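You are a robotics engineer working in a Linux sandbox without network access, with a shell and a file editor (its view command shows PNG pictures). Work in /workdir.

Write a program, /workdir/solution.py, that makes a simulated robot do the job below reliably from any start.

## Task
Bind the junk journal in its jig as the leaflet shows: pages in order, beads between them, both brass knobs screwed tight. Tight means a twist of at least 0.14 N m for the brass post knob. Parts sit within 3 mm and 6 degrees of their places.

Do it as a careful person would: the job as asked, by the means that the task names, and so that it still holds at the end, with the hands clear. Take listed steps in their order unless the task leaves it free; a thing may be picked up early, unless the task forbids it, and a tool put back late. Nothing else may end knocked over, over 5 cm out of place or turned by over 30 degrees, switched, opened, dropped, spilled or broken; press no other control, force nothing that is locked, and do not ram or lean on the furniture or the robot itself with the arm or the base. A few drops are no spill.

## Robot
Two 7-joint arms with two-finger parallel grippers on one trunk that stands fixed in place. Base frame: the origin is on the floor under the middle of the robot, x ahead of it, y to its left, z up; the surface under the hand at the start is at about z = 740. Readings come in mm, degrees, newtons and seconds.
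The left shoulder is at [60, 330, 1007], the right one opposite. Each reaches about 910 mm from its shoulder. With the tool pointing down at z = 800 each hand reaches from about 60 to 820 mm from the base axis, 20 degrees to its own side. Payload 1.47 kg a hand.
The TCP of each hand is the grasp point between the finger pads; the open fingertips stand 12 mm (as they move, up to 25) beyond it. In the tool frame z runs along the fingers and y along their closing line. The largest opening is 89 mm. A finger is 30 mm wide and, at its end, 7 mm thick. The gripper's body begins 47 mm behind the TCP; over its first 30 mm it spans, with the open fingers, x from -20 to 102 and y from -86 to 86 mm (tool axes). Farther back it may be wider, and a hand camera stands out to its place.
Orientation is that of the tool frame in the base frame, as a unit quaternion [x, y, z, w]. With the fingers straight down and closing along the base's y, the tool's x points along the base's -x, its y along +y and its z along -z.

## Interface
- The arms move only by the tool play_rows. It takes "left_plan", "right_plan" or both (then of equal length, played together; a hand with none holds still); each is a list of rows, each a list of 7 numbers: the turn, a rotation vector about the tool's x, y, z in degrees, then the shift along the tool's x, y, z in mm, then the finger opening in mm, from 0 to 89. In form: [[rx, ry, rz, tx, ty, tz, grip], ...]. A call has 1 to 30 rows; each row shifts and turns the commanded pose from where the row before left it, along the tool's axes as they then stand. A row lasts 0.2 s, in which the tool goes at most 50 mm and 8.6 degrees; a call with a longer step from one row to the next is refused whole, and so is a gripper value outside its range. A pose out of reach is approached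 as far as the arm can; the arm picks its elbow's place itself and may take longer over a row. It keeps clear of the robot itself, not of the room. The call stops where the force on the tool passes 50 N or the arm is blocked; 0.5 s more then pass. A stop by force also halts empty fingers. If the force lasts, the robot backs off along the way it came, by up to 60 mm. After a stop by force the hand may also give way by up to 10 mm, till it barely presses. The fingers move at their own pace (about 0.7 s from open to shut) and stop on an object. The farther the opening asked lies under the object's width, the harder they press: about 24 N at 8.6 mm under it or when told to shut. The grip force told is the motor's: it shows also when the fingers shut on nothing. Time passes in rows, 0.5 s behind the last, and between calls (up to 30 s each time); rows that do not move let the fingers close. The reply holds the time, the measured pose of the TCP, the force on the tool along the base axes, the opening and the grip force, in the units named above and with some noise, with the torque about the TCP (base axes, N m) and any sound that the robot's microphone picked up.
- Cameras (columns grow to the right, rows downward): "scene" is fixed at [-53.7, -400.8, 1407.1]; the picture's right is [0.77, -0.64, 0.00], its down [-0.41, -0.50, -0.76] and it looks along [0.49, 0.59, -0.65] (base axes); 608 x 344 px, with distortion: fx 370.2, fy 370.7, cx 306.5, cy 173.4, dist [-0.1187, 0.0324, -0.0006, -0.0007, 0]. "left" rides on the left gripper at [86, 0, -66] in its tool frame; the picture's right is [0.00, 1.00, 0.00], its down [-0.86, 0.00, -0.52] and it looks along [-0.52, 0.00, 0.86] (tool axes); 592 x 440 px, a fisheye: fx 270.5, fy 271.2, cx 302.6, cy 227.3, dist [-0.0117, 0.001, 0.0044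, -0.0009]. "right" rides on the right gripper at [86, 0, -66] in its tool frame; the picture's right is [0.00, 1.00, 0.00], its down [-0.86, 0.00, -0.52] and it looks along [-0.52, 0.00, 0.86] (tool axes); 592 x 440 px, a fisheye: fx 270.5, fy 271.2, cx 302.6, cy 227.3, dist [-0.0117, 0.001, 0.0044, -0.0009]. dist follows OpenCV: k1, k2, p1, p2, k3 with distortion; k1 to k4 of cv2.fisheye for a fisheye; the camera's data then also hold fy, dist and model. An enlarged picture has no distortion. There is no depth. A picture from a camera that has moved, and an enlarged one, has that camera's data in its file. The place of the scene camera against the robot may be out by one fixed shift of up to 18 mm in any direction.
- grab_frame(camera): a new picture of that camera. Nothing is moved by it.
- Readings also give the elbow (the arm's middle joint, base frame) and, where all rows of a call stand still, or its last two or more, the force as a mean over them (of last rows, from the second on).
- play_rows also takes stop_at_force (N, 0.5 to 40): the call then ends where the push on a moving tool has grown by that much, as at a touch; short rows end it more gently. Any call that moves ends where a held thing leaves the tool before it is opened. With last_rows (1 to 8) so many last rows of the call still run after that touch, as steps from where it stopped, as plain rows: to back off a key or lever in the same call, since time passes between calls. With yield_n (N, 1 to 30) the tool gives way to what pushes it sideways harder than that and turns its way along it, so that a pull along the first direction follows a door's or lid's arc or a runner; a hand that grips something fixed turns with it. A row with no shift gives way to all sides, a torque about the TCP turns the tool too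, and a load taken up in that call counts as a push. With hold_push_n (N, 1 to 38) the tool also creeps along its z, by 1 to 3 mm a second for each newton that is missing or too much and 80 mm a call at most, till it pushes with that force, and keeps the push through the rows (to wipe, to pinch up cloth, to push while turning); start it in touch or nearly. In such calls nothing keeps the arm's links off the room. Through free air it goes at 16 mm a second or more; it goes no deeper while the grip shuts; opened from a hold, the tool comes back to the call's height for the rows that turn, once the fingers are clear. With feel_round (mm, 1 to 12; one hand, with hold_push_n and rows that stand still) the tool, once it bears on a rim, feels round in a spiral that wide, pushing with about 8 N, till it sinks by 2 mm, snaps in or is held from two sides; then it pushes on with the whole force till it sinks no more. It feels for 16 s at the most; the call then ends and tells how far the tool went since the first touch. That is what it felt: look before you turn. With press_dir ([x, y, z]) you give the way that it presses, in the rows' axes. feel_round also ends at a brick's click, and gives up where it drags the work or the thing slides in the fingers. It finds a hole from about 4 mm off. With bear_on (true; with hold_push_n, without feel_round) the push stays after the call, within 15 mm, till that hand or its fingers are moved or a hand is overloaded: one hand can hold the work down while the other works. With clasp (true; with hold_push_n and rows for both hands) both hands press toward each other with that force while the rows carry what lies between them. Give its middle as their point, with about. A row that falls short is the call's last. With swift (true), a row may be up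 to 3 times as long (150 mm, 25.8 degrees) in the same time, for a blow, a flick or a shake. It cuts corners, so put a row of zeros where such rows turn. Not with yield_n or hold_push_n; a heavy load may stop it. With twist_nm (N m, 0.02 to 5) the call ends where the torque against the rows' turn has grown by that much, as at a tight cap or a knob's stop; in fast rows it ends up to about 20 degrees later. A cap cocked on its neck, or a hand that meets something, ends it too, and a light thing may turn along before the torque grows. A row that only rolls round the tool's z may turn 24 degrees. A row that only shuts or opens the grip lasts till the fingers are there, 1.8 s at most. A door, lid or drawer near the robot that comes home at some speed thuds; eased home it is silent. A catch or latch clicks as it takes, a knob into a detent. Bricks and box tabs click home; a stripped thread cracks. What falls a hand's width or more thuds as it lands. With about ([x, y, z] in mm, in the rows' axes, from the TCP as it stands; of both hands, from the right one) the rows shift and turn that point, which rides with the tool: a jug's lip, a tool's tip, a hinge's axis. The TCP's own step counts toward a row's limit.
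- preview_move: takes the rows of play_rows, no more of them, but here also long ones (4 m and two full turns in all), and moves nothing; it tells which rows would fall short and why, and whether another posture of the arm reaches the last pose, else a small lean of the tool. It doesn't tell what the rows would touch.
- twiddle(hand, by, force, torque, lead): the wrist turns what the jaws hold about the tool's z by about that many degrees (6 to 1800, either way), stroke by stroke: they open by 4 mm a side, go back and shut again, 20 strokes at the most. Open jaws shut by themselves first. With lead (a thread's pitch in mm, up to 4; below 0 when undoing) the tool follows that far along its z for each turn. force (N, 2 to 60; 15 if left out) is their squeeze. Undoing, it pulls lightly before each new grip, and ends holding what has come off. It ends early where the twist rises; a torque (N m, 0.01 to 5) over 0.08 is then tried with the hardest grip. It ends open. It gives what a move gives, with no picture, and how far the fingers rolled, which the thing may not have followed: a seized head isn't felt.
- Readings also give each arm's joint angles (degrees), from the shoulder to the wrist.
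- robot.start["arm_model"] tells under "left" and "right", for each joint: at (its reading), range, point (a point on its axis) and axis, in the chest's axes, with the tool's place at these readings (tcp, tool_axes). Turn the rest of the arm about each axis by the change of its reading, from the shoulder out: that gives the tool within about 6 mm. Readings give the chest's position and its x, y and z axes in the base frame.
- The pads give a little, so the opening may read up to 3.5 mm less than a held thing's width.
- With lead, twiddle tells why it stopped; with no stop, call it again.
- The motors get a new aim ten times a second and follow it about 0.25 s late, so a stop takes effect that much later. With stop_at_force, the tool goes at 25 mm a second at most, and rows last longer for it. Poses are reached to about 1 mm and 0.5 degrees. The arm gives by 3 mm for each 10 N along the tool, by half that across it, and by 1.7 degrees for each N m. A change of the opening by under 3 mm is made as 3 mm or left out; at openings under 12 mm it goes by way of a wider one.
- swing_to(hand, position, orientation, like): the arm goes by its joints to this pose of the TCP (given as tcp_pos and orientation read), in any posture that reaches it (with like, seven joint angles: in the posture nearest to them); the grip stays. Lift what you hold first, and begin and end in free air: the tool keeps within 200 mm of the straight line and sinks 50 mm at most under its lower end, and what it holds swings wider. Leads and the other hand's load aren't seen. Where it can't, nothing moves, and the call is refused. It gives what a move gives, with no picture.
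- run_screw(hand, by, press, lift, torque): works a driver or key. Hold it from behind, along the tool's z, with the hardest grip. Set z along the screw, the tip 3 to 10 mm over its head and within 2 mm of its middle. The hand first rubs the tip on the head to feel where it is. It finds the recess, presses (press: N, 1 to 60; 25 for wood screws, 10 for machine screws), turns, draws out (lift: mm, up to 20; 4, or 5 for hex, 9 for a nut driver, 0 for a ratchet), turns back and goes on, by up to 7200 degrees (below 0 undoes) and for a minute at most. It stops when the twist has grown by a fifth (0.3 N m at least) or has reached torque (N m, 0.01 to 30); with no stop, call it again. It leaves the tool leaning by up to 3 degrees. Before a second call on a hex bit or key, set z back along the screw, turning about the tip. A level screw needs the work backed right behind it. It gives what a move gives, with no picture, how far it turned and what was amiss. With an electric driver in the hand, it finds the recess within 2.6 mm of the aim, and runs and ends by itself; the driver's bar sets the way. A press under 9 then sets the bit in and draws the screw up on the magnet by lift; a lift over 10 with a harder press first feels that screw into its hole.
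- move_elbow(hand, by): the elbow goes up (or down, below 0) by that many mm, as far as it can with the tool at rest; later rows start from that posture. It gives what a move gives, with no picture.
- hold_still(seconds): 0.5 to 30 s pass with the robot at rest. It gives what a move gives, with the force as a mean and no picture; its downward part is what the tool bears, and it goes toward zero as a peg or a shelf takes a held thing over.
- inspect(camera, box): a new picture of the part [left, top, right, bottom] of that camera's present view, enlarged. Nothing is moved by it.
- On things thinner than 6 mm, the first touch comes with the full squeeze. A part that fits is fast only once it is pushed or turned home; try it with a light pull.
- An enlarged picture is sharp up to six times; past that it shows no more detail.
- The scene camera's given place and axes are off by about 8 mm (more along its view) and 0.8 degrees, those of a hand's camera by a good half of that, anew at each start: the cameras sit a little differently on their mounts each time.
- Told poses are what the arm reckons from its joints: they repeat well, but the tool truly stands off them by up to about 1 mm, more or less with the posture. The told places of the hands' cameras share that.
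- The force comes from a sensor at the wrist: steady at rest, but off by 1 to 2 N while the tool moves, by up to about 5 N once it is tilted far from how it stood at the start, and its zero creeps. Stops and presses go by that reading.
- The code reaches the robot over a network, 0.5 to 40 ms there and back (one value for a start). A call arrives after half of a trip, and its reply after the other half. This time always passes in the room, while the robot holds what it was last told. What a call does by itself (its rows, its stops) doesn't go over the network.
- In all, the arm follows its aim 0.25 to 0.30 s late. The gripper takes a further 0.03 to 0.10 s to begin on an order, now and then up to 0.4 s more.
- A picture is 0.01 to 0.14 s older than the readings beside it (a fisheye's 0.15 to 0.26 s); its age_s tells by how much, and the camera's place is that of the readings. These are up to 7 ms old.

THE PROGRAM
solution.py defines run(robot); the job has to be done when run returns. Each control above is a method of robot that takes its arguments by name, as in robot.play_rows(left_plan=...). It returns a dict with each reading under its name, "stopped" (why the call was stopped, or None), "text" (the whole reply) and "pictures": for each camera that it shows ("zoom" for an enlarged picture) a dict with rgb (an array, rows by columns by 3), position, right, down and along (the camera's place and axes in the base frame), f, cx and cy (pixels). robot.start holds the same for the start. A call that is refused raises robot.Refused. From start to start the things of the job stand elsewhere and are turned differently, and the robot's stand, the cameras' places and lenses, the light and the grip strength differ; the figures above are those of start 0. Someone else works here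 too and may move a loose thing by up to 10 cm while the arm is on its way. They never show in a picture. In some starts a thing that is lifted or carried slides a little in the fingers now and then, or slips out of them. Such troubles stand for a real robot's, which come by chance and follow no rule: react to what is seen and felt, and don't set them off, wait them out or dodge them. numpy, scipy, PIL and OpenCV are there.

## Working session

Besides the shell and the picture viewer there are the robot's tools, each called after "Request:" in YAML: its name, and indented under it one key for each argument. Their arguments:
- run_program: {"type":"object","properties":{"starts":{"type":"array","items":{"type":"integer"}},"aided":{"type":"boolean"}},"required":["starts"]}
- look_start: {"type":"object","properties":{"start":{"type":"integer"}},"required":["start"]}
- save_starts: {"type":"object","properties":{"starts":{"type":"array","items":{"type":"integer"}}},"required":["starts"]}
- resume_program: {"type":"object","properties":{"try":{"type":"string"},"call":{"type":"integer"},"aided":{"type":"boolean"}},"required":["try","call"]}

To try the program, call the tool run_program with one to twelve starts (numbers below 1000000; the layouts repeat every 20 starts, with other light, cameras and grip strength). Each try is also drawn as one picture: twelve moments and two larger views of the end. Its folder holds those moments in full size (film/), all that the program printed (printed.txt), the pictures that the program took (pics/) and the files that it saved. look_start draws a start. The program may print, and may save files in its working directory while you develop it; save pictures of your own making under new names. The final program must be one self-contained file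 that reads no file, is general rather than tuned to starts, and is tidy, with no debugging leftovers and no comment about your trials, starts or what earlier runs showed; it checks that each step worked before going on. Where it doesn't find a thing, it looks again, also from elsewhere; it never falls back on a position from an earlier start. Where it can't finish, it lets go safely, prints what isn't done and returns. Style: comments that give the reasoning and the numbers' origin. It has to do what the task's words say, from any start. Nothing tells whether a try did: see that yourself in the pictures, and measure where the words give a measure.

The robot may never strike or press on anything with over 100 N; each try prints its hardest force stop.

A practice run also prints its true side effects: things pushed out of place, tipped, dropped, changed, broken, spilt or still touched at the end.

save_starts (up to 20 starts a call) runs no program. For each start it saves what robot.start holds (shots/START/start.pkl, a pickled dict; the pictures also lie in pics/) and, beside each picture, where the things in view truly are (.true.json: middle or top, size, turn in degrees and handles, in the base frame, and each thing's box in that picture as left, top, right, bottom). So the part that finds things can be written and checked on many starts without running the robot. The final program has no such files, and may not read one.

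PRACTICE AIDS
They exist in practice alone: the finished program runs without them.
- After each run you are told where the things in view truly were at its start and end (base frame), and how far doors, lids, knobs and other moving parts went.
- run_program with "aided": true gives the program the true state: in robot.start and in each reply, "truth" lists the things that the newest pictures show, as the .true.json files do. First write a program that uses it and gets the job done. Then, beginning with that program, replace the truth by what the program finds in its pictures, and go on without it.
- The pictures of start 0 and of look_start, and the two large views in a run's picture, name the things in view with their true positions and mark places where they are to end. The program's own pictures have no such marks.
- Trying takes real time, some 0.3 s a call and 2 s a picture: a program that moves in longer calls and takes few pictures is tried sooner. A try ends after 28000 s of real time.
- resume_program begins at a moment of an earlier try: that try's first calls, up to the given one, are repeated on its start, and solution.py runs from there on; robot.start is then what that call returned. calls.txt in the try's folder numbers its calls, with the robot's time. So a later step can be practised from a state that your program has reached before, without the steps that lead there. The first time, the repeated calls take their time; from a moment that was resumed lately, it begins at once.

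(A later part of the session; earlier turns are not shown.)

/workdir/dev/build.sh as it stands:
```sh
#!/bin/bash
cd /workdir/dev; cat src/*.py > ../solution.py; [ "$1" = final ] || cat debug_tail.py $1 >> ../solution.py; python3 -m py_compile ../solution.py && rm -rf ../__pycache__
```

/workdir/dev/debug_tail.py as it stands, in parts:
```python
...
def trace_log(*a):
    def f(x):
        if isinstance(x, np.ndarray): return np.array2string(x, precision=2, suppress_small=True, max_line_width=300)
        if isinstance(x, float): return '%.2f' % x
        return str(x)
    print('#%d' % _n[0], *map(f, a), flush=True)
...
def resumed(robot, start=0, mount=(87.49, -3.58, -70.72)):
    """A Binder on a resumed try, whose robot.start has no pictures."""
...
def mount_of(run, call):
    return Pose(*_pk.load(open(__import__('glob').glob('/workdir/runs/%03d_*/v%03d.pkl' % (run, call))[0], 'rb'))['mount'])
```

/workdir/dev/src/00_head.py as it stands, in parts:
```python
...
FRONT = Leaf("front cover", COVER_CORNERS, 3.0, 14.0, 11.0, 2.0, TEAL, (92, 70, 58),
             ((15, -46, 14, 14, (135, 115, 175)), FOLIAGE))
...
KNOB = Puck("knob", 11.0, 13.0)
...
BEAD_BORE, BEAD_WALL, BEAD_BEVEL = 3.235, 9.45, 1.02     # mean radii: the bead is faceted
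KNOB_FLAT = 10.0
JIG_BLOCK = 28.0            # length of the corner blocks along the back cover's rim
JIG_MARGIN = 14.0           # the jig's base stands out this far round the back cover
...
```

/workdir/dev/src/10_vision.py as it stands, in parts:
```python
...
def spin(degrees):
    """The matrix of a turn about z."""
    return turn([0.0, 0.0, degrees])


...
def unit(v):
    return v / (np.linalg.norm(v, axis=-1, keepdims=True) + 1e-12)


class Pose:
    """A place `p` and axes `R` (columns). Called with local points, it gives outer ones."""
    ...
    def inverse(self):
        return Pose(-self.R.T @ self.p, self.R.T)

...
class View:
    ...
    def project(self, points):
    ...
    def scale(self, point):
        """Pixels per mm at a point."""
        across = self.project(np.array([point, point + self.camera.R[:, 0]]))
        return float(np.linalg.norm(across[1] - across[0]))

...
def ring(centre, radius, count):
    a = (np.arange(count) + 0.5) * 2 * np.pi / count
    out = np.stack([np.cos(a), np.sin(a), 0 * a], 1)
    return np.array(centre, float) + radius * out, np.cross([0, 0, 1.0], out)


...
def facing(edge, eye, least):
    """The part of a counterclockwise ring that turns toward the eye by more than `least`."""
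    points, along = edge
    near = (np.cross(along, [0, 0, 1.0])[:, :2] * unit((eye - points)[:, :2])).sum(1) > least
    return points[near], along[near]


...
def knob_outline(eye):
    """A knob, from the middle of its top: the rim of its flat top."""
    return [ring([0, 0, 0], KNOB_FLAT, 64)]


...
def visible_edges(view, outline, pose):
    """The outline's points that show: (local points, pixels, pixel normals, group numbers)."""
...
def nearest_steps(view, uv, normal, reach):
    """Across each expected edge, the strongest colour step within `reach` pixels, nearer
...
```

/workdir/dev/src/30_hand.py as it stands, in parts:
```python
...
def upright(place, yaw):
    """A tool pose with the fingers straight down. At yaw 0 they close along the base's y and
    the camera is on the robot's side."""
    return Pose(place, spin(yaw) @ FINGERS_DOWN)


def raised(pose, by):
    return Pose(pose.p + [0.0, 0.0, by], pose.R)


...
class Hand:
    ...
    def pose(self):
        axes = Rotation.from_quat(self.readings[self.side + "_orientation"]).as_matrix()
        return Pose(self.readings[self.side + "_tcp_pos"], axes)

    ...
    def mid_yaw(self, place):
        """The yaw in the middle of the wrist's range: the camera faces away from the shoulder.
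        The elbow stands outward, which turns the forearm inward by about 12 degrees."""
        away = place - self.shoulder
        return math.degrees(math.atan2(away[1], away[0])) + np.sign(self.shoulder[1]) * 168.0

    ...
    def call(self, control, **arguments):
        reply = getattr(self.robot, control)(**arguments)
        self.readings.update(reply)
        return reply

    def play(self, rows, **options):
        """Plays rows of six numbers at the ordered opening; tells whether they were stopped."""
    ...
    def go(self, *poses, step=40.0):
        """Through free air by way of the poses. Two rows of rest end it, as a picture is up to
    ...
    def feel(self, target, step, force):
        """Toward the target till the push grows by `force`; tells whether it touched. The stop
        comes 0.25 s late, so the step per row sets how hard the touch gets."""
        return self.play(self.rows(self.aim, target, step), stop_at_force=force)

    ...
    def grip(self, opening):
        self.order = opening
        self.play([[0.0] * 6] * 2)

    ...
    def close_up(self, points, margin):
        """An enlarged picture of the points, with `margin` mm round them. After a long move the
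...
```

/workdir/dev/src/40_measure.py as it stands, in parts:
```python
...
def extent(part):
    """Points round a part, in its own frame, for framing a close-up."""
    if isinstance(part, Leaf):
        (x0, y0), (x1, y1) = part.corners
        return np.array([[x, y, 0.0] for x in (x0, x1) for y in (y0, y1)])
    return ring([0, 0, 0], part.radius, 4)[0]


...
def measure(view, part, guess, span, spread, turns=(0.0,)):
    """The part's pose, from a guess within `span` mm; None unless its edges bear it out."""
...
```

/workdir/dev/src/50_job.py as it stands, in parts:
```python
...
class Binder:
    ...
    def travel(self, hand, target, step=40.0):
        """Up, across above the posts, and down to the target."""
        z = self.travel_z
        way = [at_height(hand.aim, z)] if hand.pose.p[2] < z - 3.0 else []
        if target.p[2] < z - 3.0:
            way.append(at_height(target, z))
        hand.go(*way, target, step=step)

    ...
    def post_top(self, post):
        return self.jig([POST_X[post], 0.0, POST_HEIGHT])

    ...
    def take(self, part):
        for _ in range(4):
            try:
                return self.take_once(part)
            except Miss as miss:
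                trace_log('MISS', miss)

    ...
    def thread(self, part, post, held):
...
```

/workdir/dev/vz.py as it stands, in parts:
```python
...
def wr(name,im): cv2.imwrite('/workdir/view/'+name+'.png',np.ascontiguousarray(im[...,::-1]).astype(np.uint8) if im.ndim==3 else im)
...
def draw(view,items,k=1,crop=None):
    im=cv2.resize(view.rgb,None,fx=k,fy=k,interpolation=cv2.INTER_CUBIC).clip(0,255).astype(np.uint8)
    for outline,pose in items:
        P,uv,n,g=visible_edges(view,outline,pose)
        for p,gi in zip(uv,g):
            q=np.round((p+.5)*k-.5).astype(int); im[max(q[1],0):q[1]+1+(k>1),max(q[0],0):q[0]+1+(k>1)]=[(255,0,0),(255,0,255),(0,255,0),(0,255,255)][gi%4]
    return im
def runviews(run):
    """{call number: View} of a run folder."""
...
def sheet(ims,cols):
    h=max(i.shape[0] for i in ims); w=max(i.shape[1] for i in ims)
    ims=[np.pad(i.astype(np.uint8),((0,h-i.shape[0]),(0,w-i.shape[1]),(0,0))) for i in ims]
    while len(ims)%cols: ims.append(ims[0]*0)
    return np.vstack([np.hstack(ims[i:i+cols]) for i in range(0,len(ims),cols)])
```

```bash
cd /workdir/dev; cat > x_a.py <<'E'

def run(robot):
    b = resumed(robot); h = b.left; h.mount = mount_of(27, 396)
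    b.jig = Pose([425.6, 272.12, 758], spin(-0.21)); b.level = 56.0; b.top_leaf = FRONT
    h.order = 30.0
    for p in ([406, -119, 759], [466, -120, 759]):
        for yaw, rise in ((20, 35), (110, 35), (110, 18)):
            b.travel(h, upright(np.add(p, [0, 0, -13 + 2.3 + 25.4 + rise]), yaw))
            v = h.close_up(Pose(p)(extent(KNOB)), 12.0)
            seen = measure(v, KNOB, Pose(p), 7.0, (3, 3, 2, 0, 0, 0))
            trace_log(seen and seen.p)
E
./build.sh x_a.py
```

```text
(no output)
```

Request:
resume_program:
  try: "027_start0"
  call: 396

```text
start 0: the program ran to its end; ended at 680 s after 18 calls; force stops 0; side effects: none; picture: runs/028_start0/film.png
truly, at the start (base frame, mm): spacer bead middle [272.0, 62.0, 750.0], turned -90.0 degrees; spacer bead middle [275.0, 23.0, 750.0], turned 11.0 degrees; cream journal page middle [428.0, 418.0, 751.0], turned -90.0 degrees; spacer bead middle [271.0, -42.0, 750.0], turned -90.0 degrees; spacer bead middle [271.0, -94.0, 750.0], turned -90.0 degrees; pink journal page middle [301.0, 568.0, 751.0], turned -90.0 degrees; spacer bead middle [284.0, -161.0, 750.0], turned 76.0 degrees; spacer bead middle [324.0, 61.0, 750.0], turned -90.0 degrees; blue journal page middle [429.0, 568.0, 751.0], turned -90.0 degrees; spacer bead middle [340.0, 3.0, 750.0], turned 151.0 degrees; spacer bead middle [323.0, -43.0, 750.0], turned -90.0 degrees; brown journal page middle [300.0, 418.0, 751.0], turned -90.0 degrees; spacer bead middle [323.0, -95.0, 750.0], turned -90.0 degrees; spacer bead middle [322.0, -147.0, 750.0], turned -90.0 degrees; front cover middle [436.0, 6.0, 753.0], turned -90.0 degrees; brass post knob middle [406.0, -119.0, 752.0], turned 90.0 degrees
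truly, at the end (base frame, mm): cream journal page middle [426.0, 220.0, 772.0], turned -90.0 degrees; pink journal page middle [426.0, 220.0, 783.0], turned -90.0 degrees; blue journal page middle [426.0, 220.0, 794.0], turned -90.0 degrees; brown journal page middle [426.0, 220.0, 805.0], turned -90.0 degrees; front cover middle [425.0, 220.0, 818.0], turned -90.0 degrees; brass post knob middle [406.0, -119.0, 752.0], turned 90.0 degrees; brass post knob middle [466.0, -120.0, 752.0], turned 90.0 degrees; journal bead board middle [376.0, -54.0, 744.0], turned -90.0 degrees; green t-shirt middle [576.0, -362.0, 772.0], its own corners (two of the hem, then the upper outer ends) [[581.0, -441.0, 741.0], [572.0, -369.0, 741.0], [674.0, -312.0, 741.0], [499.0, -417.0, 741.0]], the middle of its top edge [598.0, -278.0, 745.0], 20% lying open; back cover middle [426.0, 220.0, 788.0], turned -90.0 degrees; binding jig middle [425.0, 220.0, 749.0], turned -90.0 degrees; journal leaflet middle [680.0, 176.0, 873.0], turned -78.0 degrees
#3 [ 405.41 -119.23  758.12]
#6 [ 404.93 -119.33  758.11]
#9 [ 405.06 -119.29  758.09]
#12 [ 465.73 -119.75  758.11]
#15 [ 465.   -119.44  758.19]
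#18 [ 464.95 -119.33  758.25]
```

```bash
cd /workdir/dev; cat > t.py <<'E'
from vz import *
V=runviews('28')
ims=[]
for k,v in V.items():
    p=Pose([406,-119,759] if k<10 else [466,-120,759])
    seen=measure(v,KNOB,p,7.0,(3,3,2,0,0,0))
    print(v.rgb.shape, v.scale(p.p))
    ims.append(cv2.resize(draw(v,[(knob_outline,seen)]),(440,440),interpolation=cv2.INTER_AREA))
wr('a',sheet(ims,3))
E
python3 t.py
```

```text
(592, 592, 3) 10.539109725107267
(592, 592, 3) 10.539801568481778
(592, 592, 3) 11.531116860391933
(592, 592, 3) 10.583674924569834
(592, 592, 3) 10.50276869703157
(592, 592, 3) 11.494348268394162
```

View /workdir/view/a.png

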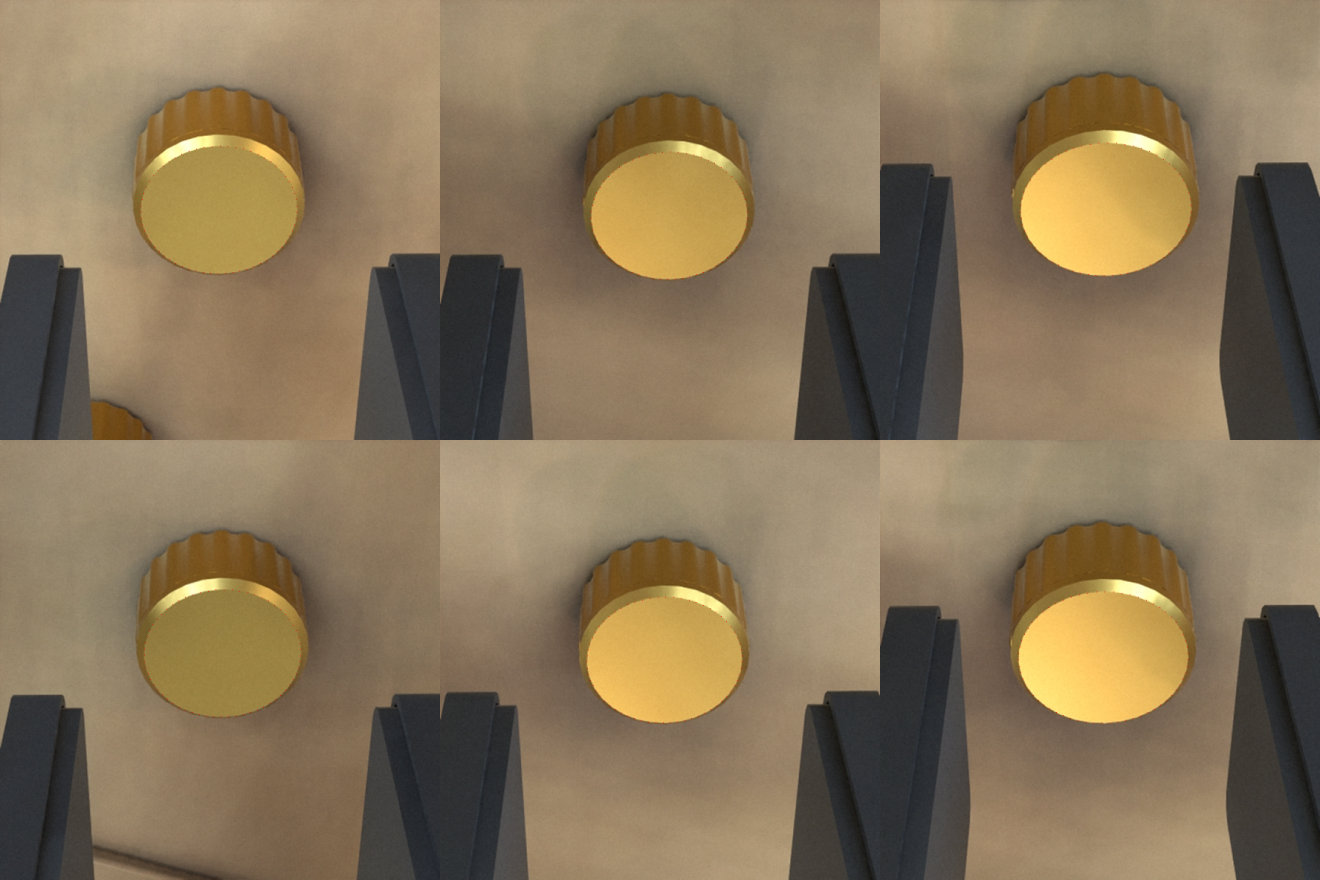

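```bash
cd /workdir/dev; cat > t.py <<'E'
from vz import *
V=runviews('28')
for ks,p0 in (((3,6,9),[405.3,-119.3,758.2]),((12,15,18),[465.3,-119.5,758.2])):
  x=np.array([*p0,10.0,10.7,1.2])
  for reach in (0.6,0.4,0.3,0.3):
    data=[]
    for k in ks:
        v=V[k]; pose=Pose(x[:3]); eye=pose.inverse()(v.camera.p)
        for gi,(pts,al) in enumerate((ring([0,0,0],x[3],64), facing(ring([0,0,-x[5]],x[4],64),eye,0.0))):
            P,uv,n,g=visible_edges(v,lambda e:[(pts,al)],pose)
            off,st=nearest_steps(v,uv,n,reach*v.scale(pose.p))
            data.append((v,gi,unit(P*[1,1,0]),uv+off[:,None]*n,n,st))
    def res(x):
        out=[]
        for v,gi,d,f,n,st in data:
            P=x[:3]+d*x[3+gi]-[0,0,x[5]*gi]
            out.append(((v.project(P)-f)*n).sum(1)*(st>3)/10.5)
        return np.concatenate(out)
    r=least_squares(res,x,loss='cauchy',f_scale=0.08); x=r.x
    print(x, np.median(np.abs(res(x))))
v=V[9]
wr('a',draw(v,[(lambda e:[ring([0,0,0],x[3],64),ring([0,0,-x[5]],x[4],64),ring([0,0,-12.6],11,64)],Pose([405.2,-119.3,x[2]]))],2))
E
python3 t.py
```

```text
[ 405.13 -119.49  758.39    9.97   10.99    1.03] 0.05748002391805246
[ 405.13 -119.49  758.4     9.97   10.99    1.03] 0.05489088033439102
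[ 405.13 -119.49  758.4     9.97   10.99    1.03] 0.054492868731899534
[ 405.13 -119.49  758.4     9.97   10.99    1.03] 0.053709150264383054
[ 465.19 -119.94  758.96    9.93   10.96    1.  ] 0.026354517266047497
[ 465.19 -119.94  758.96    9.93   10.95    1.03] 0.029474741195244403
[ 465.19 -119.94  758.96    9.93   10.94    1.04] 0.0285737342912483
[ 465.19 -119.94  758.96    9.93   10.94    1.04] 0.028498958574210483
```

View /workdir/view/a.png

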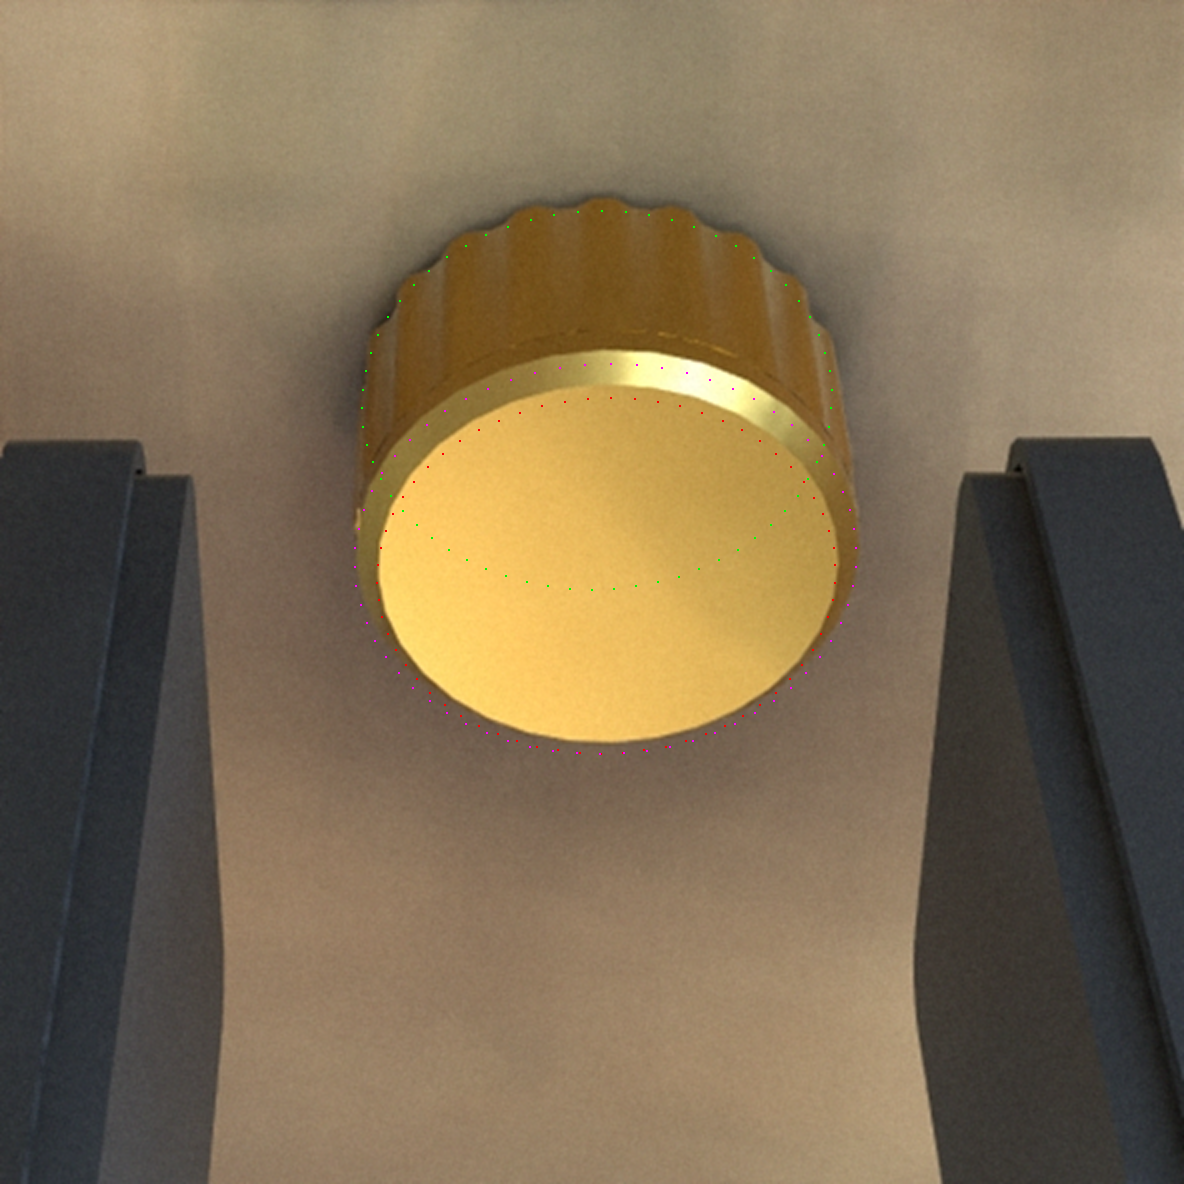

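```bash
cd /workdir/dev; python3 - <<'E'
p='src/00_head.py'; s=open(p).read()
s=s.replace("KNOB_FLAT = 10.0\n","KNOB_WALL, KNOB_BEVEL = 10.97, 1.02\n")
open(p,'w').write(s)
p='src/10_vision.py'; s=open(p).read()
s=s.replace('''    """A knob, from the middle of its top: the rim of its flat top."""
    return [ring([0, 0, 0], KNOB_FLAT, 64)]
''','''    """A knob, from the middle of its top: the two rims of its bevel."""
    return [ring([0, 0, 0], KNOB_WALL - KNOB_BEVEL, 64),
            facing(ring([0, 0, -KNOB_BEVEL], KNOB_WALL, 64), eye, -0.3)]
''')
open(p,'w').write(s)
E
cat > x_a.py <<'E'

def run(robot):
    b = resumed(robot); h = b.left; h.mount = mount_of(27, 396)
    b.jig = Pose([425.6, 272.12, 758], spin(-0.21)); b.level = 56.0; b.top_leaf = FRONT
    b.spot[KNOB] = np.array([430, -117, 759.0])
    held = b.thread(KNOB, 0, b.take(KNOB))
    def state(tag):
        trace_log(tag, (h.pose @ held).p - b.post_top(0) - [0, 0, 13], h.pose.yaw, h.readings['left_force'], h.readings['left_wrist_torque'], h.opening, h.readings['left_joint angles'][6])
    state('over')
    h.feel(raised(h.aim, -14.0), 1.0, 3.0)
    state('touch')
    h.play([[0.0] * 6] * 3); state('rest')
    r = h.call('twiddle', hand='left', by=90, lead=0.8)
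    print(r['text']); state('tw')
    r = h.call('twiddle', hand='left', by=270, lead=0.8)
    print(r['text']); state('tw')
    h.aim = h.pose
    v = h.close_up(b.post_top(0), 25)
    s = measure(v, KNOB, Pose(b.post_top(0) + [0, 0, 9]), 3, (1, 1, 5, 0, 0, 0)); trace_log(s and s.p - b.post_top(0))
E
./build.sh x_a.py
```

```text
(no output)
```

Request:
resume_program:
  try: "027_start0"
  call: 396

```text
start 0: the program ran to its end; ended at 720 s after 20 calls; force stops 0; side effects: none; picture: runs/029_start0/film.png
truly, at the start (base frame, mm): spacer bead middle [272.0, 62.0, 750.0], turned -90.0 degrees; spacer bead middle [275.0, 23.0, 750.0], turned 11.0 degrees; cream journal page middle [428.0, 418.0, 751.0], turned -90.0 degrees; spacer bead middle [271.0, -42.0, 750.0], turned -90.0 degrees; spacer bead middle [271.0, -94.0, 750.0], turned -90.0 degrees; pink journal page middle [301.0, 568.0, 751.0], turned -90.0 degrees; spacer bead middle [284.0, -161.0, 750.0], turned 76.0 degrees; spacer bead middle [324.0, 61.0, 750.0], turned -90.0 degrees; blue journal page middle [429.0, 568.0, 751.0], turned -90.0 degrees; spacer bead middle [340.0, 3.0, 750.0], turned 151.0 degrees; spacer bead middle [323.0, -43.0, 750.0], turned -90.0 degrees; brown journal page middle [300.0, 418.0, 751.0], turned -90.0 degrees; spacer bead middle [323.0, -95.0, 750.0], turned -90.0 degrees; spacer bead middle [322.0, -147.0, 750.0], turned -90.0 degrees; front cover middle [436.0, 6.0, 753.0], turned -90.0 degrees; brass post knob middle [406.0, -119.0, 752.0], turned 90.0 degrees
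truly, at the end (base frame, mm): cream journal page middle [427.0, 221.0, 772.0], turned -91.0 degrees; pink journal page middle [426.0, 221.0, 783.0], turned -90.0 degrees; blue journal page middle [427.0, 221.0, 794.0], turned -90.0 degrees; brown journal page middle [427.0, 221.0, 805.0], turned -91.0 degrees; front cover middle [426.0, 221.0, 818.0], turned -91.0 degrees; brass post knob middle [397.0, 273.0, 825.0], turned 88.0 degrees; brass post knob middle [466.0, -120.0, 752.0], turned 90.0 degrees; back cover middle [426.0, 220.0, 788.0], turned -91.0 degrees; binding jig middle [426.0, 220.0, 749.0], turned -90.0 degrees; journal page board middle [368.0, 493.0, 744.0], turned -90.0 degrees; journal leaflet middle [680.0, 176.0, 873.0], turned -78.0 degrees; journal bead board middle [376.0, -54.0, 744.0], turned -90.0 degrees; green t-shirt middle [576.0, -362.0, 772.0], its own corners (two of the hem, then the upper outer ends) [[581.0, -441.0, 741.0], [572.0, -369.0, 741.0], [674.0, -312.0, 741.0], [499.0, -417.0, 741.0]], the middle of its top edge [598.0, -278.0, 745.0], 20% lying open
#2 pucks [(0.35, 404, -119), (0.35, 462, -120)]
#5 take knob [ 404. -119.  759.] [ 405.42 -119.45  758.52] -0.00
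#8 grip False [0.58 0.25 0.58] 21.60 [0.3, -0.5, 0.9]
#11 held [ 0.99  0.03 15.12] [-0.35 -0.19  0.06  0.    0.18  0.  ] jig [-0.01 -0.03  0.  ] [19.3, -12.5, -11.1, 149.0, -3.5, 43.2, -148.8]
#14 settled [ 0.03 -0.37 -0.32  0.27 -0.01 -0.01]
#14 over [ 0.03 -0.37  2.18] 19.92 [0.2, -0.5, 0.2] [0.08, 0.02, 0.0] 21.60 -146.70
#15 touch [-0.16 -0.2  -3.62] 19.92 [-0.1, 0.0, 0.8] [-0.03, 0.0, -0.01] 21.60 -146.90
#16 rest [-0.16 -0.2  -3.62] 19.92 [0.1, -0.1, 0.8] [-0.02, 0.02, -0.01] 21.60 -146.90
t: 693.1
left_tcp_pos: [396.3, 271.9, 846.5]
left_orientation: [-0.421, 0.907, 0.0, 0.002]
left_force: [0.6, -0.4, 0.9]
left_mean force: [0.31, -0.42, 0.73]
left_wrist_torque: [0.07, 0.09, -0.02]
left_grip_width: 33.2
left_grasp_force: 0.1
left_joint angles: [16.7, -13.4, -7.0, 152.9, -2.7, 40.2, -118.3]
left_elbow: [45.0, 341.0, 1304.0]
right_tcp_pos: [299.9, -560.2, 1039.0]
right_orientation: [0.0, 1.0, -0.002, -0.002]
right_force: [-0.4, 0.2, 0.4]
right_mean force: [-0.34, 0.13, 0.44]
right_wrist_torque: [-0.03, -0.07, 0.01]
right_grip_width: 88.8
right_grasp_force: 0.2
right_joint angles: [-29.0, -29.4, -11.7, 131.9, -6.1, 77.1, 142.2]
right_elbow: [-31.9, -291.0, 1287.1]
chest position: [0.1, -0.1, 1007.1]
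chest axes: [[1.0, 0.0, 0.0], [0.0, 1.0, 0.0], [0.0, 0.0, 1.0]]
fingers rolled: 90.0
strokes: 2
#17 tw [ 0.1  -1.01 -4.12] 49.80 [0.6, -0.4, 0.9] [0.07, 0.09, -0.02] 33.20 -118.30
t: 718.6
left_tcp_pos: [396.3, 272.5, 846.0]
left_orientation: [0.939, -0.344, 0.004, -0.007]
left_force: [0.0, -0.5, 1.0]
left_mean force: [-0.01, -0.49, 0.94]
left_wrist_torque: [0.09, 0.01, 0.0]
left_grip_width: 34.0
left_grasp_force: 0.0
left_joint angles: [6.8, -13.5, 3.3, 153.4, 0.2, 39.4, -30.4]
left_elbow: [42.0, 329.1, 1304.0]
right_tcp_pos: [299.9, -560.2, 1039.0]
right_orientation: [0.0, 1.0, -0.002, -0.002]
right_force: [-0.5, 0.0, 0.4]
right_mean force: [-0.42, -0.03, 0.24]
right_wrist_torque: [-0.01, -0.08, 0.01]
right_grip_width: 88.8
right_grasp_force: 0.1
right_joint angles: [-29.0, -29.4, -11.6, 131.9, -6.1, 77.1, 142.2]
right_elbow: [-31.9, -291.0, 1287.1]
chest position: [0.1, -0.1, 1007.1]
chest axes: [[1.0, 0.0, 0.0], [0.0, 1.0, 0.0], [0.0, 0.0, 1.0]]
fingers rolled: 270.0
strokes: 3
#18 tw [ 1.63 -0.21 -4.61] 139.76 [0.0, -0.5, 1.0] [0.09, 0.01, 0.0] 34.00 -30.40
#20 [1.25 0.11 8.6 ]
```

```bash
cd /workdir; cat runs/029_start0/printed.txt | cut -c1-700; tail -12 runs/029_start0/calls.txt
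```

```text
#2 pucks [(0.35, 404, -119), (0.35, 462, -120)]
#5 take knob [ 404. -119.  759.] [ 405.42 -119.45  758.52] -0.00
#8 grip False [0.58 0.25 0.58] 21.60 [0.3, -0.5, 0.9]
#11 held [ 0.99  0.03 15.12] [-0.35 -0.19  0.06  0.    0.18  0.  ] jig [-0.01 -0.03  0.  ] [19.3, -12.5, -11.1, 149.0, -3.5, 43.2, -148.8]
#14 settled [ 0.03 -0.37 -0.32  0.27 -0.01 -0.01]
#14 over [ 0.03 -0.37  2.18] 19.92 [0.2, -0.5, 0.2] [0.08, 0.02, 0.0] 21.60 -146.70
#15 touch [-0.16 -0.2  -3.62] 19.92 [-0.1, 0.0, 0.8] [-0.03, 0.0, -0.01] 21.60 -146.90
#16 rest [-0.16 -0.2  -3.62] 19.92 [0.1, -0.1, 0.8] [-0.02, 0.02, -0.01] 21.60 -146.90
t: 693.1
left_tcp_pos: [396.3, 271.9, 846.5]
left_orientation: [-0.421, 0.907, 0.0, 0.002]
left_force: [0.6, -0.4, 0.9]
left_mean force: [0.31, -0.42, 0.73]
left_wrist_torque: [0.07, 0.09, -0.02]
left_grip_width: 33.2
left_grasp_force: 0.1
left_joint angles: [16.7, -13.4, -7.0, 152.9, -2.7, 40.2, -118.3]
left_elbow: [45.0, 341.0, 1304.0]
right_tcp_pos: [299.9, -560.2, 1039.0]
right_orientation: [0.0, 1.0, -0.002, -0.002]
right_force: [-0.4, 0.2, 0.4]
right_mean force: [-0.34, 0.13, 0.44]
right_wrist_torque: [-0.03, -0.07, 0.01]
right_grip_width: 88.8
right_grasp_force: 0.2
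right_joint angles: [-29.0, -29.4, -11.7, 131.9, -6.1, 77.1, 142.2]
right_elbow: [-31.9, -291.0, 1287.1]
chest position: [0.1, -0.1, 1007.1]
chest axes: [[1.0, 0.0, 0.0], [0.0, 1.0, 0.0], [0.0, 0.0, 1.0]]
fingers rolled: 90.0
strokes: 2
#17 tw [ 0.1  -1.01 -4.12] 49.80 [0.6, -0.4, 0.9] [0.07, 0.09, -0.02] 33.20 -118.30
t: 718.6
left_tcp_pos: [396.3, 272.5, 846.0]
left_orientation: [0.939, -0.344, 0.004, -0.007]
left_force: [0.0, -0.5, 1.0]
left_mean force: [-0.01, -0.49, 0.94]
left_wrist_torque: [0.09, 0.01, 0.0]
left_grip_width: 34.0
left_grasp_force: 0.0
left_joint angles: [6.8, -13.5, 3.3, 153.4, 0.2, 39.4, -30.4]
left_elbow: [42.0, 329.1, 1304.0]
right_tcp_pos: [299.9, -560.2, 1039.0]
right_orientation: [0.0, 1.0, -0.002, -0.002]
right_force: [-0.5, 0.0, 0.4]
right_mean force: [-0.42, -0.03, 0.24]
right_wrist_torque: [-0.01, -0.08, 0.01]
right_grip_width: 88.8
right_grasp_force: 0.1
right_joint angles: [-29.0, -29.4, -11.6, 131.9, -6.1, 77.1, 142.2]
right_elbow: [-31.9, -291.0, 1287.1]
chest position: [0.1, -0.1, 1007.1]
chest axes: [[1.0, 0.0, 0.0], [0.0, 1.0, 0.0], [0.0, 0.0, 1.0]]
fingers rolled: 270.0
strokes: 3
#18 tw [ 1.63 -0.21 -4.61] 139.76 [0.0, -0.5, 1.0] [0.09, 0.01, 0.0] 34.00 -30.40
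#20 [1.25 0.11 8.6 ]
405 666.1 s play_rows
406 667.7 s hold_still
407 667.7 s inspect
408 668.9 s play_rows
409 670.1 s play_rows
410 671.0 s play_rows
411 673.1 s play_rows
412 674.2 s play_rows
413 693.1 s twiddle
414 718.6 s twiddle
415 720.1 s hold_still
416 720.1 s inspect
```

```bash
cd /workdir/dev; cat > x_a.py <<'E'

def run(robot):
    b = resumed(robot); h = b.left; h.mount = mount_of(27, 396)
    b.jig = Pose([425.6, 272.12, 758], spin(-0.21)); b.level = 56.0; b.top_leaf = FRONT
    top = b.post_top(0) + [1.25, 0.11, 8.6]
    def state(tag):
        trace_log(tag, h.pose.p - b.post_top(0), h.pose.yaw, h.readings['left_force'], h.readings['left_wrist_torque'], h.opening, h.readings['left_grasp_force'], h.readings['left_joint angles'][6], h.readings['t'])
    mid = h.mid_yaw(top); print(mid)
    def roll(deg, lead=0.0, step=24.0, **o):
        n = math.ceil(abs(deg) / step)
        return h.play([[0, 0, deg / n, 0, 0, lead * deg / n / 360]] * n, **o)
    h.order = 30.0
    h.go(upright(top + [0, 0, 14.7], mid + 135)); state('start')
    for i in range(9):
        h.grip(13.0); state('grip')
        stopped = roll(270, 0.8, twist_nm=0.06); state('rolled %s' % stopped)
        print(h.readings['stopped'])
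        if stopped: break
        h.grip(30.0)
        roll(-270); state('back')
        v = h.close_up(top, 25)
        s = measure(v, KNOB, Pose(top), 3, (2, 2, 5, 0, 0, 0)); trace_log('knob', s and s.p - b.post_top(0))
        top = s.p
E
./build.sh x_a.py
```

```text
(no output)
```

Request:
resume_program:
  try: "029_start0"
  call: 416

```text
start 0: the program ran to its end; ended at 727 s after 3 calls; force stops 0; side effects: jj nut0 is still touched; picture: runs/030_start0/film.png
truly, at the start (base frame, mm): spacer bead middle [272.0, 62.0, 750.0], turned -90.0 degrees; spacer bead middle [275.0, 23.0, 750.0], turned 11.0 degrees; cream journal page middle [428.0, 418.0, 751.0], turned -90.0 degrees; spacer bead middle [271.0, -42.0, 750.0], turned -90.0 degrees; spacer bead middle [271.0, -94.0, 750.0], turned -90.0 degrees; pink journal page middle [301.0, 568.0, 751.0], turned -90.0 degrees; spacer bead middle [284.0, -161.0, 750.0], turned 76.0 degrees; spacer bead middle [324.0, 61.0, 750.0], turned -90.0 degrees; blue journal page middle [429.0, 568.0, 751.0], turned -90.0 degrees; spacer bead middle [340.0, 3.0, 750.0], turned 151.0 degrees; spacer bead middle [323.0, -43.0, 750.0], turned -90.0 degrees; brown journal page middle [300.0, 418.0, 751.0], turned -90.0 degrees; spacer bead middle [323.0, -95.0, 750.0], turned -90.0 degrees; spacer bead middle [322.0, -147.0, 750.0], turned -90.0 degrees; front cover middle [436.0, 6.0, 753.0], turned -90.0 degrees; brass post knob middle [406.0, -119.0, 752.0], turned 90.0 degrees
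truly, at the end (base frame, mm): cream journal page middle [426.0, 221.0, 772.0], turned -90.0 degrees; pink journal page middle [426.0, 221.0, 783.0], turned -90.0 degrees; blue journal page middle [426.0, 221.0, 794.0], turned -90.0 degrees; brown journal page middle [426.0, 221.0, 805.0], turned -90.0 degrees; front cover middle [426.0, 221.0, 818.0], turned -90.0 degrees; brass post knob middle [396.0, 272.0, 825.0], turned 54.0 degrees; brass post knob middle [466.0, -120.0, 752.0], turned 90.0 degrees; back cover middle [426.0, 220.0, 788.0], turned -90.0 degrees; binding jig middle [426.0, 220.0, 749.0], turned -90.0 degrees; journal page board middle [368.0, 493.0, 744.0], turned -90.0 degrees; journal leaflet middle [680.0, 176.0, 873.0], turned -78.0 degrees; journal bead board middle [376.0, -54.0, 744.0], turned -90.0 degrees; green t-shirt middle [576.0, -362.0, 772.0], its own corners (two of the hem, then the upper outer ends) [[581.0, -441.0, 741.0], [572.0, -369.0, 741.0], [674.0, -312.0, 741.0], [499.0, -417.0, 741.0]], the middle of its top edge [598.0, -278.0, 745.0], 20% lying open
158.30028460079018
#1 start [ 0.8  -0.13 23.7 ] -66.49 [0.1, -0.4, 0.7] [0.06, 0.01, 0.0] 30.00 0.00 116.90 725.10
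#2 grip [ 0.8  -0.13 23.7 ] -66.59 [0.0, -0.3, 0.8] [0.05, 0.0, -0.01] 21.60 21.00 116.90 726.30
#3 STOP stopped in row 3 (left hand): the torque grew by the amount asked; the commanded pose is now the measured one
#3 rolled True [ 0.6  -0.23 23.6 ] -101.20 [0.0, -0.1, 1.2] [0.08, 0.0, -0.01] 21.60 21.40 83.90 727.40
stopped in row 3 (left hand): the torque grew by the amount asked; the commanded pose is now the measured one
```

```bash
cd /workdir; cat runs/030_start0/printed.txt | cut -c1-300; tail -3 runs/030_start0/calls.txt
```

```text
158.30028460079018
#1 start [ 0.8  -0.13 23.7 ] -66.49 [0.1, -0.4, 0.7] [0.06, 0.01, 0.0] 30.00 0.00 116.90 725.10
#2 grip [ 0.8  -0.13 23.7 ] -66.59 [0.0, -0.3, 0.8] [0.05, 0.0, -0.01] 21.60 21.00 116.90 726.30
#3 STOP stopped in row 3 (left hand): the torque grew by the amount asked; the commanded pose is now the measured one
#3 rolled True [ 0.6  -0.23 23.6 ] -101.20 [0.0, -0.1, 1.2] [0.08, 0.0, -0.01] 21.60 21.40 83.90 727.40
stopped in row 3 (left hand): the torque grew by the amount asked; the commanded pose is now the measured one
417 725.1 s play_rows
418 726.3 s play_rows
419 727.4 s play_rows
```

```bash
cd /workdir/dev; python3 - <<'E'
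s=open('x_a.py').read()
s=s.replace("""        n = math.ceil(abs(deg) / step)
        return h.play([[0, 0, deg / n, 0, 0, lead * deg / n / 360]] * n, **o)
""","""        n = math.ceil(abs(deg) / step) + 3
        w = np.minimum(np.minimum(np.arange(1, n + 1), np.arange(n, 0, -1)), 4.0); w = w / w.sum() * deg
        return h.play([[0, 0, a, 0, 0, lead * a / 360] for a in w], **o)
""").replace("twist_nm=0.06","twist_nm=0.08").replace("roll(270, 0.8,","roll(270, 0.8, 16.0,")
open('x_a.py','w').write(s)
E
./build.sh x_a.py
```

```text
(no output)
```

Request:
resume_program:
  try: "029_start0"
  call: 416

```text
start 0: the program ran to its end; ended at 821 s after 39 calls; force stops 0; side effects: jj nut0 is still touched; picture: runs/031_start0/film.png
truly, at the start (base frame, mm): spacer bead middle [272.0, 62.0, 750.0], turned -90.0 degrees; spacer bead middle [275.0, 23.0, 750.0], turned 11.0 degrees; cream journal page middle [428.0, 418.0, 751.0], turned -90.0 degrees; spacer bead middle [271.0, -42.0, 750.0], turned -90.0 degrees; spacer bead middle [271.0, -94.0, 750.0], turned -90.0 degrees; pink journal page middle [301.0, 568.0, 751.0], turned -90.0 degrees; spacer bead middle [284.0, -161.0, 750.0], turned 76.0 degrees; spacer bead middle [324.0, 61.0, 750.0], turned -90.0 degrees; blue journal page middle [429.0, 568.0, 751.0], turned -90.0 degrees; spacer bead middle [340.0, 3.0, 750.0], turned 151.0 degrees; spacer bead middle [323.0, -43.0, 750.0], turned -90.0 degrees; brown journal page middle [300.0, 418.0, 751.0], turned -90.0 degrees; spacer bead middle [323.0, -95.0, 750.0], turned -90.0 degrees; spacer bead middle [322.0, -147.0, 750.0], turned -90.0 degrees; front cover middle [436.0, 6.0, 753.0], turned -90.0 degrees; brass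 post knob middle [406.0, -119.0, 752.0], turned 90.0 degrees
truly, at the end (base frame, mm): cream journal page middle [426.0, 221.0, 772.0], turned -90.0 degrees; pink journal page middle [426.0, 221.0, 784.0], turned -90.0 degrees; blue journal page middle [426.0, 221.0, 795.0], turned -90.0 degrees; brown journal page middle [425.0, 221.0, 806.0], turned -91.0 degrees; front cover middle [424.0, 221.0, 818.0], turned -91.0 degrees; brass post knob middle [396.0, 273.0, 821.0], turned 92.0 degrees; brass post knob middle [466.0, -120.0, 752.0], turned 90.0 degrees; back cover middle [426.0, 221.0, 788.0], turned -90.0 degrees; binding jig middle [426.0, 220.0, 749.0], turned -90.0 degrees; journal page board middle [368.0, 493.0, 744.0], turned -90.0 degrees; journal leaflet middle [680.0, 176.0, 873.0], turned -78.0 degrees; journal bead board middle [376.0, -54.0, 744.0], turned -90.0 degrees; green t-shirt middle [576.0, -362.0, 772.0], its own corners (two of the hem, then the upper outer ends) [[581.0, -441.0, 741.0], [572.0, -369.0, 741.0], [674.0, -312.0, 741.0], [499.0, -417.0, 741.0]], the middle of its top edge [598.0, -278.0, 745.0], 20% lying open
3 [0.3, -0.6, 0.7] [0.09, 0.05, 0.0] 30.00 0.10 117.00 725.10
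#2 grip [ 0.6   0.07 23.6 ] -66.49 [0.2, -0.1, 0.9] [0.03, 0.03, -0.01] 21.60 21.80 117.00 726.30
#3 rolled False [ 0.4   0.17 23.  ] 23.54 [0.2, -0.3, 1.1] [0.09, 0.03, 0.0] 21.60 21.40 -143.50 732.50
None
#5 back [ 0.6   0.37 23.2 ] -66.59 [0.3, 0.0, 0.9] [0.01, 0.05, -0.01] 30.40 0.10 116.80 737.20
#7 knob [0.11 0.33 7.77]
#8 grip [ 0.6   0.37 23.2 ] -66.17 [0.8, -0.3, 1.1] [0.06, 0.12, -0.02] 21.60 21.20 117.20 740.00
#9 rolled False [ 0.2   0.27 23.2 ] 23.79 [0.5, -0.9, 0.8] [0.15, 0.07, -0.03] 21.60 21.30 -143.00 747.30
None
#11 back [ 0.3   0.17 23.3 ] -66.49 [0.3, -0.7, 1.0] [0.12, 0.05, -0.01] 30.40 0.20 117.10 753.00
#13 knob [-0.09  0.63  7.57]
#14 grip [ 0.3   0.17 23.3 ] -66.59 [0.6, -0.6, 0.9] [0.09, 0.09, -0.02] 21.60 21.80 117.00 755.70
#15 rolled False [ 0.2   0.17 23.  ] 23.90 [0.6, 0.2, 0.9] [0.01, 0.07, 0.01] 21.60 21.40 -143.00 762.70
None
#17 back [ 0.5  -0.03 23.2 ] -66.43 [0.5, 0.0, 0.9] [0.01, 0.08, -0.01] 30.40 0.00 117.40 767.50
#19 knob [-0.5   0.15  6.88]
#20 grip [ 0.5   0.07 23.1 ] -66.43 [0.9, 0.1, 0.9] [-0.01, 0.14, -0.02] 21.60 21.10 117.40 770.30
#21 rolled False [ 0.1   0.37 23.1 ] 23.65 [0.1, -0.6, 0.8] [0.09, 0.07, -0.01] 21.60 20.90 -143.00 777.60
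None
#23 back [ 0.2   0.27 23.1 ] -66.33 [0.2, -0.5, 0.8] [0.09, 0.04, -0.01] 30.40 0.00 117.30 783.10
#25 knob [-0.32  0.51  6.38]
#26 grip [ 0.2   0.37 23.2 ] -66.49 [0.3, -0.6, 1.1] [0.1, 0.04, -0.01] 21.60 21.60 117.10 785.90
#27 rolled False [-0.    0.17 23.  ] 24.01 [0.4, 0.0, 1.0] [0.09, 0.11, 0.0] 21.60 21.70 -142.70 793.20
None
#29 back [ 0.5   0.17 23.6 ] -66.43 [0.3, -0.2, 0.9] [0.04, 0.05, 0.0] 30.40 0.00 117.40 798.80
#31 knob [-0.01  0.24  5.84]
#32 grip [ 0.6   0.17 23.6 ] -66.43 [0.3, 0.1, 0.9] [0.02, 0.04, -0.02] 21.60 19.40 117.40 801.50
#33 rolled False [ 0.3   0.07 23.  ] 23.65 [0.0, -0.7, 1.2] [0.07, -0.01, 0.01] 21.60 19.00 -143.00 808.10
None
#35 back [ 0.6  -0.03 23.1 ] -66.33 [0.4, -0.9, 0.8] [0.14, 0.06, -0.01] 29.60 0.00 117.80 812.80
#37 knob [0.05 0.16 5.14]
#38 grip [ 0.6  -0.03 23.1 ] -66.33 [0.5, -0.8, 1.0] [0.15, 0.07, -0.02] 21.60 18.20 117.80 815.50
#39 STOP stopped in row 14 (left hand): the torque grew by the amount asked; the commanded pose is now the measured one
#39 rolled True [ 0.3   0.47 22.7 ] 116.40 [-0.7, 0.3, 0.9] [0.06, 0.0, -0.09] 21.60 18.70 -53.20 820.80
stopped in row 14 (left hand): the torque grew by the amount asked; the commanded pose is now the measured one
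```

```bash
cd /workdir; cat runs/031_start0/printed.txt | cut -c1-300; tail -3 runs/031_start0/calls.txt
```

```text
158.30028460079018
#1 start [ 0.6   0.07 23.6 ] -66.43 [0.3, -0.6, 0.7] [0.09, 0.05, 0.0] 30.00 0.10 117.00 725.10
#2 grip [ 0.6   0.07 23.6 ] -66.49 [0.2, -0.1, 0.9] [0.03, 0.03, -0.01] 21.60 21.80 117.00 726.30
#3 rolled False [ 0.4   0.17 23.  ] 23.54 [0.2, -0.3, 1.1] [0.09, 0.03, 0.0] 21.60 21.40 -143.50 732.50
None
#5 back [ 0.6   0.37 23.2 ] -66.59 [0.3, 0.0, 0.9] [0.01, 0.05, -0.01] 30.40 0.10 116.80 737.20
#7 knob [0.11 0.33 7.77]
#8 grip [ 0.6   0.37 23.2 ] -66.17 [0.8, -0.3, 1.1] [0.06, 0.12, -0.02] 21.60 21.20 117.20 740.00
#9 rolled False [ 0.2   0.27 23.2 ] 23.79 [0.5, -0.9, 0.8] [0.15, 0.07, -0.03] 21.60 21.30 -143.00 747.30
None
#11 back [ 0.3   0.17 23.3 ] -66.49 [0.3, -0.7, 1.0] [0.12, 0.05, -0.01] 30.40 0.20 117.10 753.00
#13 knob [-0.09  0.63  7.57]
#14 grip [ 0.3   0.17 23.3 ] -66.59 [0.6, -0.6, 0.9] [0.09, 0.09, -0.02] 21.60 21.80 117.00 755.70
#15 rolled False [ 0.2   0.17 23.  ] 23.90 [0.6, 0.2, 0.9] [0.01, 0.07, 0.01] 21.60 21.40 -143.00 762.70
None
#17 back [ 0.5  -0.03 23.2 ] -66.43 [0.5, 0.0, 0.9] [0.01, 0.08, -0.01] 30.40 0.00 117.40 767.50
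#19 knob [-0.5   0.15  6.88]
#20 grip [ 0.5   0.07 23.1 ] -66.43 [0.9, 0.1, 0.9] [-0.01, 0.14, -0.02] 21.60 21.10 117.40 770.30
#21 rolled False [ 0.1   0.37 23.1 ] 23.65 [0.1, -0.6, 0.8] [0.09, 0.07, -0.01] 21.60 20.90 -143.00 777.60
None
#23 back [ 0.2   0.27 23.1 ] -66.33 [0.2, -0.5, 0.8] [0.09, 0.04, -0.01] 30.40 0.00 117.30 783.10
#25 knob [-0.32  0.51  6.38]
#26 grip [ 0.2   0.37 23.2 ] -66.49 [0.3, -0.6, 1.1] [0.1, 0.04, -0.01] 21.60 21.60 117.10 785.90
#27 rolled False [-0.    0.17 23.  ] 24.01 [0.4, 0.0, 1.0] [0.09, 0.11, 0.0] 21.60 21.70 -142.70 793.20
None
#29 back [ 0.5   0.17 23.6 ] -66.43 [0.3, -0.2, 0.9] [0.04, 0.05, 0.0] 30.40 0.00 117.40 798.80
#31 knob [-0.01  0.24  5.84]
#32 grip [ 0.6   0.17 23.6 ] -66.43 [0.3, 0.1, 0.9] [0.02, 0.04, -0.02] 21.60 19.40 117.40 801.50
#33 rolled False [ 0.3   0.07 23.  ] 23.65 [0.0, -0.7, 1.2] [0.07, -0.01, 0.01] 21.60 19.00 -143.00 808.10
None
#35 back [ 0.6  -0.03 23.1 ] -66.33 [0.4, -0.9, 0.8] [0.14, 0.06, -0.01] 29.60 0.00 117.80 812.80
#37 knob [0.05 0.16 5.14]
#38 grip [ 0.6  -0.03 23.1 ] -66.33 [0.5, -0.8, 1.0] [0.15, 0.07, -0.02] 21.60 18.20 117.80 815.50
#39 STOP stopped in row 14 (left hand): the torque grew by the amount asked; the commanded pose is now the measured one
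#39 rolled True [ 0.3   0.47 22.7 ] 116.40 [-0.7, 0.3, 0.9] [0.06, 0.0, -0.09] 21.60 18.70 -53.20 820.80
stopped in row 14 (left hand): the torque grew by the amount asked; the commanded pose is now the measured one
453 814.3 s inspect
454 815.5 s play_rows
455 820.8 s play_rows
```

```bash
cd /workdir/dev; cat > x_a.py <<'E'

def run(robot):
    b = resumed(robot); h = b.left; h.mount = mount_of(27, 396)
    b.jig = Pose([425.6, 272.12, 758], spin(-0.21)); b.level = 56.0; b.top_leaf = FRONT
    def state(tag):
        trace_log(tag, h.pose.p - b.post_top(0), h.pose.yaw, h.readings['left_force'], h.readings['left_wrist_torque'], h.opening, h.readings['left_grasp_force'], h.readings['left_joint angles'][6], h.readings['t'])
    h.order = 30.0; h.grip(30.0)
    h.go(raised(h.aim, -4.5)); state('low')
    h.grip(0.0); state('grip')
    for i in range(8):
        h.play([[0, 0, 2.0, 0, 0, 0]] + [[0] * 6] * 2); state('turn')
    h.grip(30.0)
    h.go(raised(h.aim, 40)); state('up')
    for k in range(2):
        h.play([[0, 0, 0, 0, 0, 0.04]] * 30); state('tiny')
    for k in range(2):
        h.play([[0, 0, 10.0 * (-1) ** k, 0, 0, 0.1]] * 10); state('tiny roll')
    for k in range(2):
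        h.play([[0, 0, 8.0 * (-1) ** k, 0, 0, 0.1]] * 10); state('tiny roll 8')
E
./build.sh x_a.py
```

```text
(no output)
```

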